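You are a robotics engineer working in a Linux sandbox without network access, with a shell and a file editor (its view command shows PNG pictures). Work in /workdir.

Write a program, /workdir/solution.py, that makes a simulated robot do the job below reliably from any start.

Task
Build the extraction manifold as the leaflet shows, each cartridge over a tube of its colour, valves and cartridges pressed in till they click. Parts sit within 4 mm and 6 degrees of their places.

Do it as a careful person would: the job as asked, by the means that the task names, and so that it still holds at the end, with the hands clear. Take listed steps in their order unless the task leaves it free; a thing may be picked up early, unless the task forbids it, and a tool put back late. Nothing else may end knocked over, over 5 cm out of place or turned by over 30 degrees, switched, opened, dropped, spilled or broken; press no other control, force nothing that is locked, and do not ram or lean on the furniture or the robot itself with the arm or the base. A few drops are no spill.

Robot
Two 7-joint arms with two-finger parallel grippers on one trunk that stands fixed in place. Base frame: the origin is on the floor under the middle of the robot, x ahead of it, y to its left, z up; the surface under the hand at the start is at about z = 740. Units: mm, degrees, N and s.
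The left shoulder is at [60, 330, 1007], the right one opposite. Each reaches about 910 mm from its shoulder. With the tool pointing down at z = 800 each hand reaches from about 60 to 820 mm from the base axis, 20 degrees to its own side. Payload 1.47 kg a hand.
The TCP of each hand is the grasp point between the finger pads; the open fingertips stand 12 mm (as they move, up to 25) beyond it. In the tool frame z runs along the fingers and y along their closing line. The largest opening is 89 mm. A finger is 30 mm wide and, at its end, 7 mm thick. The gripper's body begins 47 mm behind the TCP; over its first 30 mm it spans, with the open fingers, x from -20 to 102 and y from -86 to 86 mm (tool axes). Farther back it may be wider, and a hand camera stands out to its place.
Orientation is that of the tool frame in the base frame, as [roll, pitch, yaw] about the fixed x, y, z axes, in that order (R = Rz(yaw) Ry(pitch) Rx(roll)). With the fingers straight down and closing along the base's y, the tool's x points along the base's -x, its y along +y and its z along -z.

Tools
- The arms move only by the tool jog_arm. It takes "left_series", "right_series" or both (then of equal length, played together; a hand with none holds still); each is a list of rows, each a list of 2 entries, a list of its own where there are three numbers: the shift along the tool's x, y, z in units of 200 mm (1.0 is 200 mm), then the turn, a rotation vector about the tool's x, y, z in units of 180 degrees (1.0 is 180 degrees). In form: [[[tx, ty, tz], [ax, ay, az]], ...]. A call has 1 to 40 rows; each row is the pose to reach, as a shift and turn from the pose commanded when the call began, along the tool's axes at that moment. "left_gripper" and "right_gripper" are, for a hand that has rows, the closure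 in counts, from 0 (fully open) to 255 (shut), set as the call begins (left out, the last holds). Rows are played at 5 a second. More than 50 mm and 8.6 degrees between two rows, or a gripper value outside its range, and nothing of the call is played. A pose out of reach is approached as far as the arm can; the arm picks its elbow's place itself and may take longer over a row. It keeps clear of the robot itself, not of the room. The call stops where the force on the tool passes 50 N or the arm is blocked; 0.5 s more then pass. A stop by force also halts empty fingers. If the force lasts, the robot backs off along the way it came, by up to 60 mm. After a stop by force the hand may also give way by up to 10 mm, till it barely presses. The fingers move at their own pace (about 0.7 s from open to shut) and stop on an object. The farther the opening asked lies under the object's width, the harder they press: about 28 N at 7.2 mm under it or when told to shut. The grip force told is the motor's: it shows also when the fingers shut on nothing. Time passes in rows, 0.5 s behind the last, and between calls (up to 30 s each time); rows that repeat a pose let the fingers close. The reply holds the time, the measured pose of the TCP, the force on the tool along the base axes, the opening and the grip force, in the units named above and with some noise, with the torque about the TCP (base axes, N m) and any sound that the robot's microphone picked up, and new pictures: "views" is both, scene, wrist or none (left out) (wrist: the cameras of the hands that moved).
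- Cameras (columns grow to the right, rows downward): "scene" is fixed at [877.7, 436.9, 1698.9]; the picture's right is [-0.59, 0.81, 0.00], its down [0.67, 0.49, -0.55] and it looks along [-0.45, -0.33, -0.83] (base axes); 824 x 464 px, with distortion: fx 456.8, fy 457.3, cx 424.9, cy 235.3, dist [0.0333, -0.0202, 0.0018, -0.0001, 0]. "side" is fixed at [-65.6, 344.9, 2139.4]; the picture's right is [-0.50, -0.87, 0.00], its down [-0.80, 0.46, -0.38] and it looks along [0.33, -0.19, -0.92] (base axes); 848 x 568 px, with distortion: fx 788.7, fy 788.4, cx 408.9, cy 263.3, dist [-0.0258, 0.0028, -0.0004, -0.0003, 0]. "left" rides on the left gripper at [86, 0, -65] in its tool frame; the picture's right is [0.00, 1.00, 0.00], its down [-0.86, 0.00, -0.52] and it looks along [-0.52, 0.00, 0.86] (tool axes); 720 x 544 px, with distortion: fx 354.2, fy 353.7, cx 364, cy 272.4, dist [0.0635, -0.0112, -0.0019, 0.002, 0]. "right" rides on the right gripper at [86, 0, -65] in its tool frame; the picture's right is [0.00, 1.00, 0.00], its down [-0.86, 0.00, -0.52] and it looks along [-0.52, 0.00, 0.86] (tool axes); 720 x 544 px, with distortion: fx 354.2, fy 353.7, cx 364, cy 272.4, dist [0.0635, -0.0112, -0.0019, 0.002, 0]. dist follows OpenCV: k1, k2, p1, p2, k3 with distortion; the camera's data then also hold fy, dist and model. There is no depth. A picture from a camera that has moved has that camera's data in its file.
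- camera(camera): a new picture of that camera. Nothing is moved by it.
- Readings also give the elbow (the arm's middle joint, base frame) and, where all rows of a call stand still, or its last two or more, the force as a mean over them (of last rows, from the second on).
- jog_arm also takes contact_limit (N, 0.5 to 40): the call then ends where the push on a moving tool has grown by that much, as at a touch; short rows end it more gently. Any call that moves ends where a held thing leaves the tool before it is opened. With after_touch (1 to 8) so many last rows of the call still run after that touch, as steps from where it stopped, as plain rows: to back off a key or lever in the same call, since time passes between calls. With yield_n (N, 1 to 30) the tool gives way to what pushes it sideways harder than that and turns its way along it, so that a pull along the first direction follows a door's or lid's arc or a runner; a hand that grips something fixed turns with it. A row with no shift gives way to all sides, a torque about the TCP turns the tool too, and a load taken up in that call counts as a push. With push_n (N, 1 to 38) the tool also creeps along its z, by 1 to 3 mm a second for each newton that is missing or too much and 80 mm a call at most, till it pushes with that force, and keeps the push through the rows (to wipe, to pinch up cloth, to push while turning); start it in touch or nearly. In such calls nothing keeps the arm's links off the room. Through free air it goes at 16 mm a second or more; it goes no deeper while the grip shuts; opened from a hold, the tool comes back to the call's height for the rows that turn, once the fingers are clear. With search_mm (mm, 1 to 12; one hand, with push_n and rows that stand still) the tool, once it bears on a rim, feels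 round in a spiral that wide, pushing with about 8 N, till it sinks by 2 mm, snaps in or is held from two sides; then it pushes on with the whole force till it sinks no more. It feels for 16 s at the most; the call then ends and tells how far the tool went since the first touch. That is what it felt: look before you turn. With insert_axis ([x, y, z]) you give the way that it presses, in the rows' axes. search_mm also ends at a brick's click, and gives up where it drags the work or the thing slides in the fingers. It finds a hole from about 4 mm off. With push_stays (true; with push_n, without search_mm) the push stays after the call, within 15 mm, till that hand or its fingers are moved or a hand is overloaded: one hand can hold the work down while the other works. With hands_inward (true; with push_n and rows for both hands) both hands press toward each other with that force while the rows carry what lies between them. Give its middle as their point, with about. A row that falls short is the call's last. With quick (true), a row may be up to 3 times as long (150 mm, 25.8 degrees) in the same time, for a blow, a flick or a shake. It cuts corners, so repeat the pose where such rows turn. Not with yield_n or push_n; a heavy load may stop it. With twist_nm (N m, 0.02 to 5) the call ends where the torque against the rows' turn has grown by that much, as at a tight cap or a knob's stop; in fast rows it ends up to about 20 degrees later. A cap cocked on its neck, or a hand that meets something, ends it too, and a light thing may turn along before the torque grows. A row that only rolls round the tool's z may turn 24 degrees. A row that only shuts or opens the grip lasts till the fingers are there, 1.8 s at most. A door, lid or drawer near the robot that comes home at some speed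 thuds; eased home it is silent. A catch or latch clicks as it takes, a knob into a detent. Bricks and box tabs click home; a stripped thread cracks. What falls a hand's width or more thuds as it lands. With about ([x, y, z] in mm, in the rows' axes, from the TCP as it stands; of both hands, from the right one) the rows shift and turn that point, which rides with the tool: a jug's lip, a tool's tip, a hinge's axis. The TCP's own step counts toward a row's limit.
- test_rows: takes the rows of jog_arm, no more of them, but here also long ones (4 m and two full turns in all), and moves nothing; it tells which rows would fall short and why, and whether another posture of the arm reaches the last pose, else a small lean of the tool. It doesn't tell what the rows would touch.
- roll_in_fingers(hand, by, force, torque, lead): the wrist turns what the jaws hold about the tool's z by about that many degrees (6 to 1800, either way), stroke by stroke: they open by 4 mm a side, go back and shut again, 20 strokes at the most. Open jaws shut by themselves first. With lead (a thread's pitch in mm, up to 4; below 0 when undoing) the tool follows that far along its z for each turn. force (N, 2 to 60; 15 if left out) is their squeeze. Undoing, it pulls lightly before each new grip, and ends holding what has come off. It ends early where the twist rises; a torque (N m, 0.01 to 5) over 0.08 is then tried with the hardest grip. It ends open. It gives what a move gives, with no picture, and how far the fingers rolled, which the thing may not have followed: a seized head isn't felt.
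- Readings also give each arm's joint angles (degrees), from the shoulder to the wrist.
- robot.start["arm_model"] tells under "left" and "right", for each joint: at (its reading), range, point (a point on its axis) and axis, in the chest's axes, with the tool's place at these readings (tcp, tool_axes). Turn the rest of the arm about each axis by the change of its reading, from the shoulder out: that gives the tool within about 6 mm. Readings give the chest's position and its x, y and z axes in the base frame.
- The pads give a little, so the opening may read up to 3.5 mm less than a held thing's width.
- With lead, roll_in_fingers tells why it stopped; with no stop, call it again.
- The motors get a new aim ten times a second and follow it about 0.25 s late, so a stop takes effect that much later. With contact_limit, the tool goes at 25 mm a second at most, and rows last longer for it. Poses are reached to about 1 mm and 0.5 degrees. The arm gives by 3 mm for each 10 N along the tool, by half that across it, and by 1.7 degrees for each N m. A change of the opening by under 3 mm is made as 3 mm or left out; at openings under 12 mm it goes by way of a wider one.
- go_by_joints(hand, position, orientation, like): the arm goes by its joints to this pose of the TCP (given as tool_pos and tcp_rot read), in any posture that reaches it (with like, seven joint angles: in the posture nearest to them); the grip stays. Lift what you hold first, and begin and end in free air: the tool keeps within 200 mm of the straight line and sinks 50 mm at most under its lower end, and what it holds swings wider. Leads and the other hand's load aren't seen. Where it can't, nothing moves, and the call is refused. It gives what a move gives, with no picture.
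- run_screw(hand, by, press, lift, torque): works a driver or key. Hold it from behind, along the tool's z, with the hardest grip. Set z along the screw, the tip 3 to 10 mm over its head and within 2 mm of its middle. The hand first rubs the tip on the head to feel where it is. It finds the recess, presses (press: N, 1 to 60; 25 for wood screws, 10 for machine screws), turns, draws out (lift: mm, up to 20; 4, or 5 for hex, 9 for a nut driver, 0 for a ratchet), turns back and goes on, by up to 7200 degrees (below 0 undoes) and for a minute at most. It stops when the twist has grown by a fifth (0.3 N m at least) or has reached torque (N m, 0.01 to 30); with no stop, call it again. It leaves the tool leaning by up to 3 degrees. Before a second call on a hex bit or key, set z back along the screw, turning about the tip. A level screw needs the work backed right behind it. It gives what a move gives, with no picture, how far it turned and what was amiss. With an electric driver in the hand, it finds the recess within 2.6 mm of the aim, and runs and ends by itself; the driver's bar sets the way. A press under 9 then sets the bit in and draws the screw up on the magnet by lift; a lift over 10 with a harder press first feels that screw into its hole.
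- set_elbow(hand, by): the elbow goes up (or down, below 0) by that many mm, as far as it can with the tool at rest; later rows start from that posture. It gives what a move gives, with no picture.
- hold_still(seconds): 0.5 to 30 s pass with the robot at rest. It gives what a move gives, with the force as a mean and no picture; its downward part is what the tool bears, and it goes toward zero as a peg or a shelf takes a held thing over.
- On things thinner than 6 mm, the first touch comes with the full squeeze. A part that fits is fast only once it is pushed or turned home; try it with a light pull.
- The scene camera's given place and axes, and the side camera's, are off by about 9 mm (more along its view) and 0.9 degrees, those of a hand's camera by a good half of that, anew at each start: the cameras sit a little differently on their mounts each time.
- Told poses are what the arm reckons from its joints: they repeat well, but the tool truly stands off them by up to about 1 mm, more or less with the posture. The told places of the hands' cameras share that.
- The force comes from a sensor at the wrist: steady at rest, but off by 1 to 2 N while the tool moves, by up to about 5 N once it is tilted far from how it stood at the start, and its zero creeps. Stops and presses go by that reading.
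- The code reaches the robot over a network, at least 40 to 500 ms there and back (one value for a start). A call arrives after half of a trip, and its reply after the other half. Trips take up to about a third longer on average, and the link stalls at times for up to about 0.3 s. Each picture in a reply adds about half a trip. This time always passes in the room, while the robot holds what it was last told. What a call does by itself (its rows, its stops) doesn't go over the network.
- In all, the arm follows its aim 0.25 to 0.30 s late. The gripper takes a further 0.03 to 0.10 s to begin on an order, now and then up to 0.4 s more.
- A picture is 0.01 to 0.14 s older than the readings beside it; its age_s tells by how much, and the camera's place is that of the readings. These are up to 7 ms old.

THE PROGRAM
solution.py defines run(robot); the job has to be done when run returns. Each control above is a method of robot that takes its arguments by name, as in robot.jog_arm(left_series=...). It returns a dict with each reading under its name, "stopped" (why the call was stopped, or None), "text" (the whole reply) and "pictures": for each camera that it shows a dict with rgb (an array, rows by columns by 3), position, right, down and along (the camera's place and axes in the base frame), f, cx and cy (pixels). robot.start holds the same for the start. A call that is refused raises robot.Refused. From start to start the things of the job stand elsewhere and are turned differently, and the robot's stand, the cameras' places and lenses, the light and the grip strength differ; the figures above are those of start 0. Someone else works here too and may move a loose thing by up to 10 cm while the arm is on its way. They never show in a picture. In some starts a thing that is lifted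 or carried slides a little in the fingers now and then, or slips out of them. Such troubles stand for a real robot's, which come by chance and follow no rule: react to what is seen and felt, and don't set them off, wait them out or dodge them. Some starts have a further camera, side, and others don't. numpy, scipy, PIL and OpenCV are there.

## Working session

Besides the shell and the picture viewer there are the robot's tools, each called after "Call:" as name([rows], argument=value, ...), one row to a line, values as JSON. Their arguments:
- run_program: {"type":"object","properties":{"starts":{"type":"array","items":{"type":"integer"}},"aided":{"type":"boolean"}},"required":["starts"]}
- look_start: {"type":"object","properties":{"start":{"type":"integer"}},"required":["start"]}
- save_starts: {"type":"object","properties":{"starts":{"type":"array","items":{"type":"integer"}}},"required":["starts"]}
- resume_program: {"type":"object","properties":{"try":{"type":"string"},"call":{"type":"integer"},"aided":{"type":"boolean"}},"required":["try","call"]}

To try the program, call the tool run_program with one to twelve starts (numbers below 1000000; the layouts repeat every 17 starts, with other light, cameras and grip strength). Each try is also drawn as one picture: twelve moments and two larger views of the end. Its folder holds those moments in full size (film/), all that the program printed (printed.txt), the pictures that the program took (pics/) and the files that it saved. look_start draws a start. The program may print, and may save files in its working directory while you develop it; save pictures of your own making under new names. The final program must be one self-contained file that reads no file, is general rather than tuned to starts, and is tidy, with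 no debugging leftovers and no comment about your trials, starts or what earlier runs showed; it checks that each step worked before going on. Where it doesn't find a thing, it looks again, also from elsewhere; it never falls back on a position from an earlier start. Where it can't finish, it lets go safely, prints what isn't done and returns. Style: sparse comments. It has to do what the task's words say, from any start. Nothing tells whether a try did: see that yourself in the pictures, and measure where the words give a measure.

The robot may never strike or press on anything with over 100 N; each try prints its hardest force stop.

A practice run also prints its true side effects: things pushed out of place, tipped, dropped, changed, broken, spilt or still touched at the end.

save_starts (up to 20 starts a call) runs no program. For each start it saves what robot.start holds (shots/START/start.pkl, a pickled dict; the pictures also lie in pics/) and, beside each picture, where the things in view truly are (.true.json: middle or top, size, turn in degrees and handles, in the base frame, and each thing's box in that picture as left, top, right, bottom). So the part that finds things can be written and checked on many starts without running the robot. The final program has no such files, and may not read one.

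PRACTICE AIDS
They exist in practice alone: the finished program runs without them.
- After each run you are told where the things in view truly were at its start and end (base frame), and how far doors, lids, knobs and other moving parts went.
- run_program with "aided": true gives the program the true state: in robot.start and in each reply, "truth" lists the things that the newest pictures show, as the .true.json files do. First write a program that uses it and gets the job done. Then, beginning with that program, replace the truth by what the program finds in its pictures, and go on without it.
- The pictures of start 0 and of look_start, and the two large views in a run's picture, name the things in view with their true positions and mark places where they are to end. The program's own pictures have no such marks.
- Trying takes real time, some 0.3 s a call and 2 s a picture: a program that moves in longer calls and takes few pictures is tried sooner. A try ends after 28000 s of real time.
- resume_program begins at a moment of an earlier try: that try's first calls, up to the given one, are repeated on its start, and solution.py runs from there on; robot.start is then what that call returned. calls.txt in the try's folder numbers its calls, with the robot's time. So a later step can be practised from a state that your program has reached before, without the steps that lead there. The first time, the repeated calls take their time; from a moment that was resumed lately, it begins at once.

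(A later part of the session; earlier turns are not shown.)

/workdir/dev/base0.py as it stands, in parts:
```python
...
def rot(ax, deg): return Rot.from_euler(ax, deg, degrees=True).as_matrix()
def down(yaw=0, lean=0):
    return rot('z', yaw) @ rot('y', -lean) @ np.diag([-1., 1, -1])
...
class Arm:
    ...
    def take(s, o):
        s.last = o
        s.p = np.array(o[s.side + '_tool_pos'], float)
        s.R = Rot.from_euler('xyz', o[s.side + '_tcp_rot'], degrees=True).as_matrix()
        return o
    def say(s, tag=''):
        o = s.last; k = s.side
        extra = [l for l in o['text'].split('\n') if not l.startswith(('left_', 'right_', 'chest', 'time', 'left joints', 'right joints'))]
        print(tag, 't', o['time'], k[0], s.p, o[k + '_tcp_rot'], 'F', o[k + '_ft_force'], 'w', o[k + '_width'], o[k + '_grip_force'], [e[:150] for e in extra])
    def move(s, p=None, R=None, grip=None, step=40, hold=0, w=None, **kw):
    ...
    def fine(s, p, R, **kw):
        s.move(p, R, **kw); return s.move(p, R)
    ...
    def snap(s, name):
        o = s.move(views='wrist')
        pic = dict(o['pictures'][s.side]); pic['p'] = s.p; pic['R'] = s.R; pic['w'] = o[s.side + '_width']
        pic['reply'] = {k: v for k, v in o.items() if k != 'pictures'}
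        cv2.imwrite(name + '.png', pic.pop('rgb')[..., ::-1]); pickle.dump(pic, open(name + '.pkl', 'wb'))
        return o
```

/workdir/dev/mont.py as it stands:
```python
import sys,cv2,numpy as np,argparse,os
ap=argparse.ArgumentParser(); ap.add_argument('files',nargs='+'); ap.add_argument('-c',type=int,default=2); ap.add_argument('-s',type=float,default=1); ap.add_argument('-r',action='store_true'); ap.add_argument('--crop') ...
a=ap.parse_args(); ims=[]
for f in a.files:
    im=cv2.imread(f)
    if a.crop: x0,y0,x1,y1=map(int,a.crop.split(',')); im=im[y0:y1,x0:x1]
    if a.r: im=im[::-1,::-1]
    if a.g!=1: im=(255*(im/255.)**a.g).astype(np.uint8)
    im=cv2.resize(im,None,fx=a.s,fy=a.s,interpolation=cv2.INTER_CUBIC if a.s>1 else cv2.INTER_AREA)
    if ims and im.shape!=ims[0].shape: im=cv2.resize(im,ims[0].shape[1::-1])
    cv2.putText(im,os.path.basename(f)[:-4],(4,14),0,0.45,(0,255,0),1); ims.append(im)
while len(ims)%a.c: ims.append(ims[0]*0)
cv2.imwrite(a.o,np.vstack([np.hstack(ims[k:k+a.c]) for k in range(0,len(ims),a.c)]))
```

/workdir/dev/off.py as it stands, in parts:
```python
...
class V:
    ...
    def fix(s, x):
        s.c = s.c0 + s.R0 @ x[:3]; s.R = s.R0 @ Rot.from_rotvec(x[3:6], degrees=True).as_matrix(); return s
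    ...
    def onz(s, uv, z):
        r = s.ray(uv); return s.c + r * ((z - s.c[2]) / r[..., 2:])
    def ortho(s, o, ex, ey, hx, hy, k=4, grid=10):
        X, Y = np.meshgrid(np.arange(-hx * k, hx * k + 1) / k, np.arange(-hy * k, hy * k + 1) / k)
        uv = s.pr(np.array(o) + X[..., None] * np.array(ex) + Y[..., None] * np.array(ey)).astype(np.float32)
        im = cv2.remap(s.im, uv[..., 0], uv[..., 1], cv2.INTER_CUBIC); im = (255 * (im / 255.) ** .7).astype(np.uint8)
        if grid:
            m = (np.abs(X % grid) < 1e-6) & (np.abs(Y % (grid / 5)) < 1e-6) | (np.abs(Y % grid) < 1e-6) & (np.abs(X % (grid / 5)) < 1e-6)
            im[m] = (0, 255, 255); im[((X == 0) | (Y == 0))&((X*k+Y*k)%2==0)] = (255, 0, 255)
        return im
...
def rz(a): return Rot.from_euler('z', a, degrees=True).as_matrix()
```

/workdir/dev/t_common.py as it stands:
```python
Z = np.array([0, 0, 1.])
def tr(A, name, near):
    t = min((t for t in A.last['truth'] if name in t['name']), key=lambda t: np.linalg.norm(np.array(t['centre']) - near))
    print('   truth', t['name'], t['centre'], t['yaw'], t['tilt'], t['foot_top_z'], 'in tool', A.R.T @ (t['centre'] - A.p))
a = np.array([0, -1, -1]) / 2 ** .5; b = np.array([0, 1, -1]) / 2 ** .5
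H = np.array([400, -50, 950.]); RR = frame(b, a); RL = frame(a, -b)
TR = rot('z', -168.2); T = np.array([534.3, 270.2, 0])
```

Call:
resume_program(try="005_start0", call=52, aided=true)

```text
start 0: the program ran to its end; ended at 148 s after 30 calls; force stops 0; side effects: vac valve5 is still touched; picture: runs/006_start0/film.png
truly, at the start (base frame, mm): manifold tank middle [531.0, 285.0, 796.0], turned -168.0 degrees; collection rack middle [472.0, 479.0, 788.0], turned -167.0 degrees; manifold lid middle [319.0, 297.0, 770.0], turned 115.0 degrees; red collection tube middle [555.0, -110.0, 787.0], turned 90.0 degrees; yellow collection tube middle [555.0, 10.0, 787.0], turned 90.0 degrees; blue collection tube middle [555.0, -190.0, 787.0], turned 90.0 degrees; red collection tube middle [555.0, -30.0, 787.0], turned 90.0 degrees; yellow collection tube middle [555.0, -150.0, 787.0], turned 90.0 degrees; blue collection tube middle [555.0, -70.0, 787.0], turned 90.0 degrees; slip valve middle [502.0, -168.0, 748.0], turned -95.0 degrees; slip valve middle [340.0, 156.0, 748.0], turned 22.0 degrees; slip valve middle [389.0, -88.0, 748.0], turned 0.0 degrees; slip valve middle [266.0, -121.0, 748.0], turned 54.0 degrees; slip valve middle [492.0, 150.0, 748.0], turned -24.0 degrees; slip valve middle [438.0, -270.0, 748.0], turned -109.0 degrees; red sorbent cartridge middle [581.0, 137.0, 749.0], turned -25.0 degrees
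truly, at the end (base frame, mm): manifold tank middle [531.0, 285.0, 796.0], turned -168.0 degrees; collection rack middle [533.0, 269.0, 799.0], turned -168.0 degrees; manifold lid middle [534.0, 270.0, 858.0], turned 12.0 degrees; red collection tube middle [555.0, -110.0, 787.0], turned 90.0 degrees; yellow collection tube middle [555.0, 10.0, 787.0], turned 90.0 degrees; blue collection tube middle [555.0, -190.0, 787.0], turned 90.0 degrees; red collection tube middle [583.0, 256.0, 797.0], turned 102.0 degrees; yellow collection tube middle [555.0, -150.0, 787.0], turned 90.0 degrees; blue collection tube middle [555.0, -70.0, 787.0], turned 90.0 degrees; slip valve middle [502.0, -168.0, 748.0], turned -95.0 degrees; slip valve middle [340.0, 156.0, 748.0], turned 22.0 degrees; slip valve middle [389.0, -88.0, 748.0], turned 0.0 degrees; slip valve middle [266.0, -121.0, 748.0], turned 54.0 degrees; slip valve middle [492.0, 150.0, 748.0], turned -24.0 degrees; slip valve middle [491.0, 246.0, 893.0], turned -151.0 degrees; red sorbent cartridge middle [581.0, 137.0, 749.0], turned -25.0 degrees
valve t 109.2 r [ 426.2 -268.2  766.6] [-179.9, -0.1, 160.7] F [0.3, -0.1, 0.0] w 11.6 16.6 []
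   truth slip valve [437.0, -273.0, 754.0] -110.0 91 [743.0, 765.0] in tool [-11.8   -0.96  12.58]
[40.0, -15.8, -11.3, 134.1, -3.2, 61.6, -59.4]
joints t 118.7 r [399.8 -64.3 964.7] [179.9, 45.2, -90.1] F [0.4, -0.2, 0.0] w 11.6 16.2 []
[85.7, -34.5, -59.3, 147.9, 21.2, 30.9, 99.3]
 t 120.6 r [400.4 -64.9 964.2] [179.9, 45.2, -90.1] F [0.5, -0.3, 0.1] w 11.6 16.6 []
   truth slip valve [402.0, -49.0, 963.0] 13.0 45 [943.0, 983.0] in tool [-10.35  -1.59  12.13]
 t 127.0 l [399.8 -19.8 979.4] [180.0, -45.1, -89.9] F [0.0, 1.5, -2.2] w 26.4 0.0 []
L shut t 129.9 l [400.3 -20.3 979.5] [-179.9, -45.1, -89.8] F [2.4, 1.9, -2.3] w 12.0 28.1 []
 t 124.7 r [400.5 -65.1 964.1] [179.9, 45.2, -90.1] F [0.5, -0.1, -0.1] w 11.6 16.6 []
   truth slip valve [401.0, -49.0, 963.0] 13.0 45 [943.0, 983.0] in tool [ 8.57 -0.54 31.98]
R open t 129.9 l [400.3 -20.3 979.5] [-179.9, -45.1, -89.8] F [2.4, 1.9, -2.3] w 12.0 28.1 []
   truth slip valve [401.0, -49.0, 963.0] 13.0 45 [943.0, 983.0] in tool [ 8.57 -0.54 31.98]
[37.5, -5.8, -24.7, 120.6, -2.4, 64.5, 115.9]
   truth slip valve [491.0, 246.0, 893.0] -151.0 1 [876.0, 911.0] in tool [ 8.94 -1.22 32.03]
[494.18 237.3    0.  ]
```

```bash
cd /workdir; D=$(ls -d runs/* | tail -1); echo $D; tail -1 $D/calls.txt; cut -c1-230 $D/printed.txt | head -8; python3 dev/mont.py -r -c 4 -s 1.3 --crop 200,150,530,480 -g 0.8 $D/v_open.png $D/v_shut.png $D/h1.png $D/h1r.png $D/h2.png $D/h3r.png $D/h3.png $D/over.png
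```

```text
runs/006_start0
82 148.2 s jog_arm
valve t 109.2 r [ 426.2 -268.2  766.6] [-179.9, -0.1, 160.7] F [0.3, -0.1, 0.0] w 11.6 16.6 []
   truth slip valve [437.0, -273.0, 754.0] -110.0 91 [743.0, 765.0] in tool [-11.8   -0.96  12.58]
[40.0, -15.8, -11.3, 134.1, -3.2, 61.6, -59.4]
joints t 118.7 r [399.8 -64.3 964.7] [179.9, 45.2, -90.1] F [0.4, -0.2, 0.0] w 11.6 16.2 []
[85.7, -34.5, -59.3, 147.9, 21.2, 30.9, 99.3]
 t 120.6 r [400.4 -64.9 964.2] [179.9, 45.2, -90.1] F [0.5, -0.3, 0.1] w 11.6 16.6 []
   truth slip valve [402.0, -49.0, 963.0] 13.0 45 [943.0, 983.0] in tool [-10.35  -1.59  12.13]
 t 127.0 l [399.8 -19.8 979.4] [180.0, -45.1, -89.9] F [0.0, 1.5, -2.2] w 26.4 0.0 []
```

View /workdir/tmp/m.png

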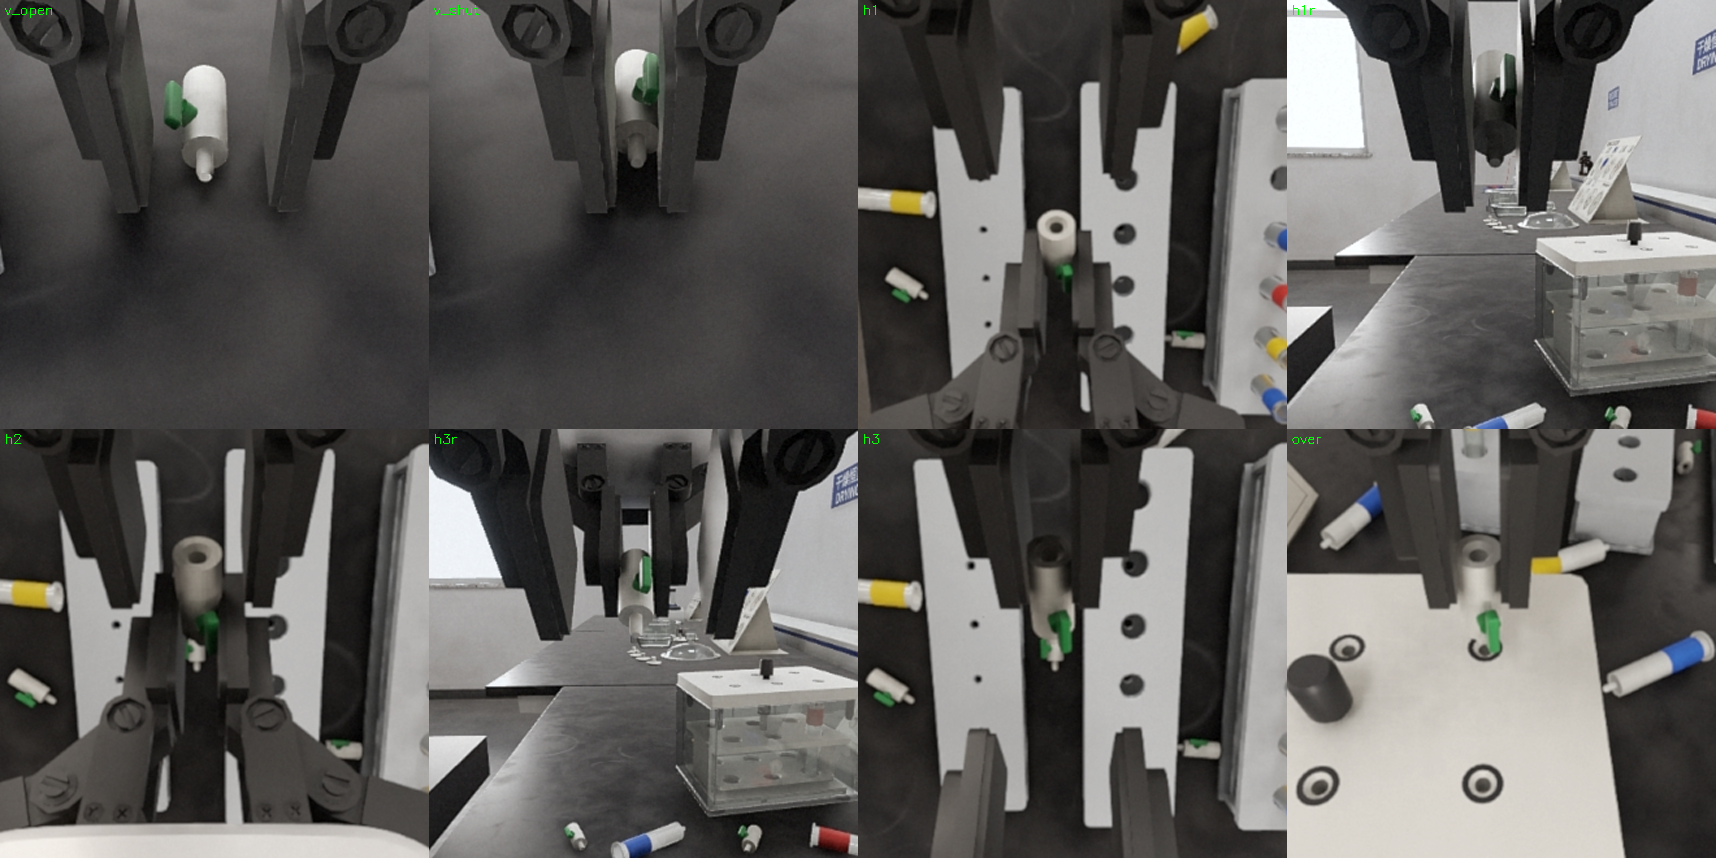

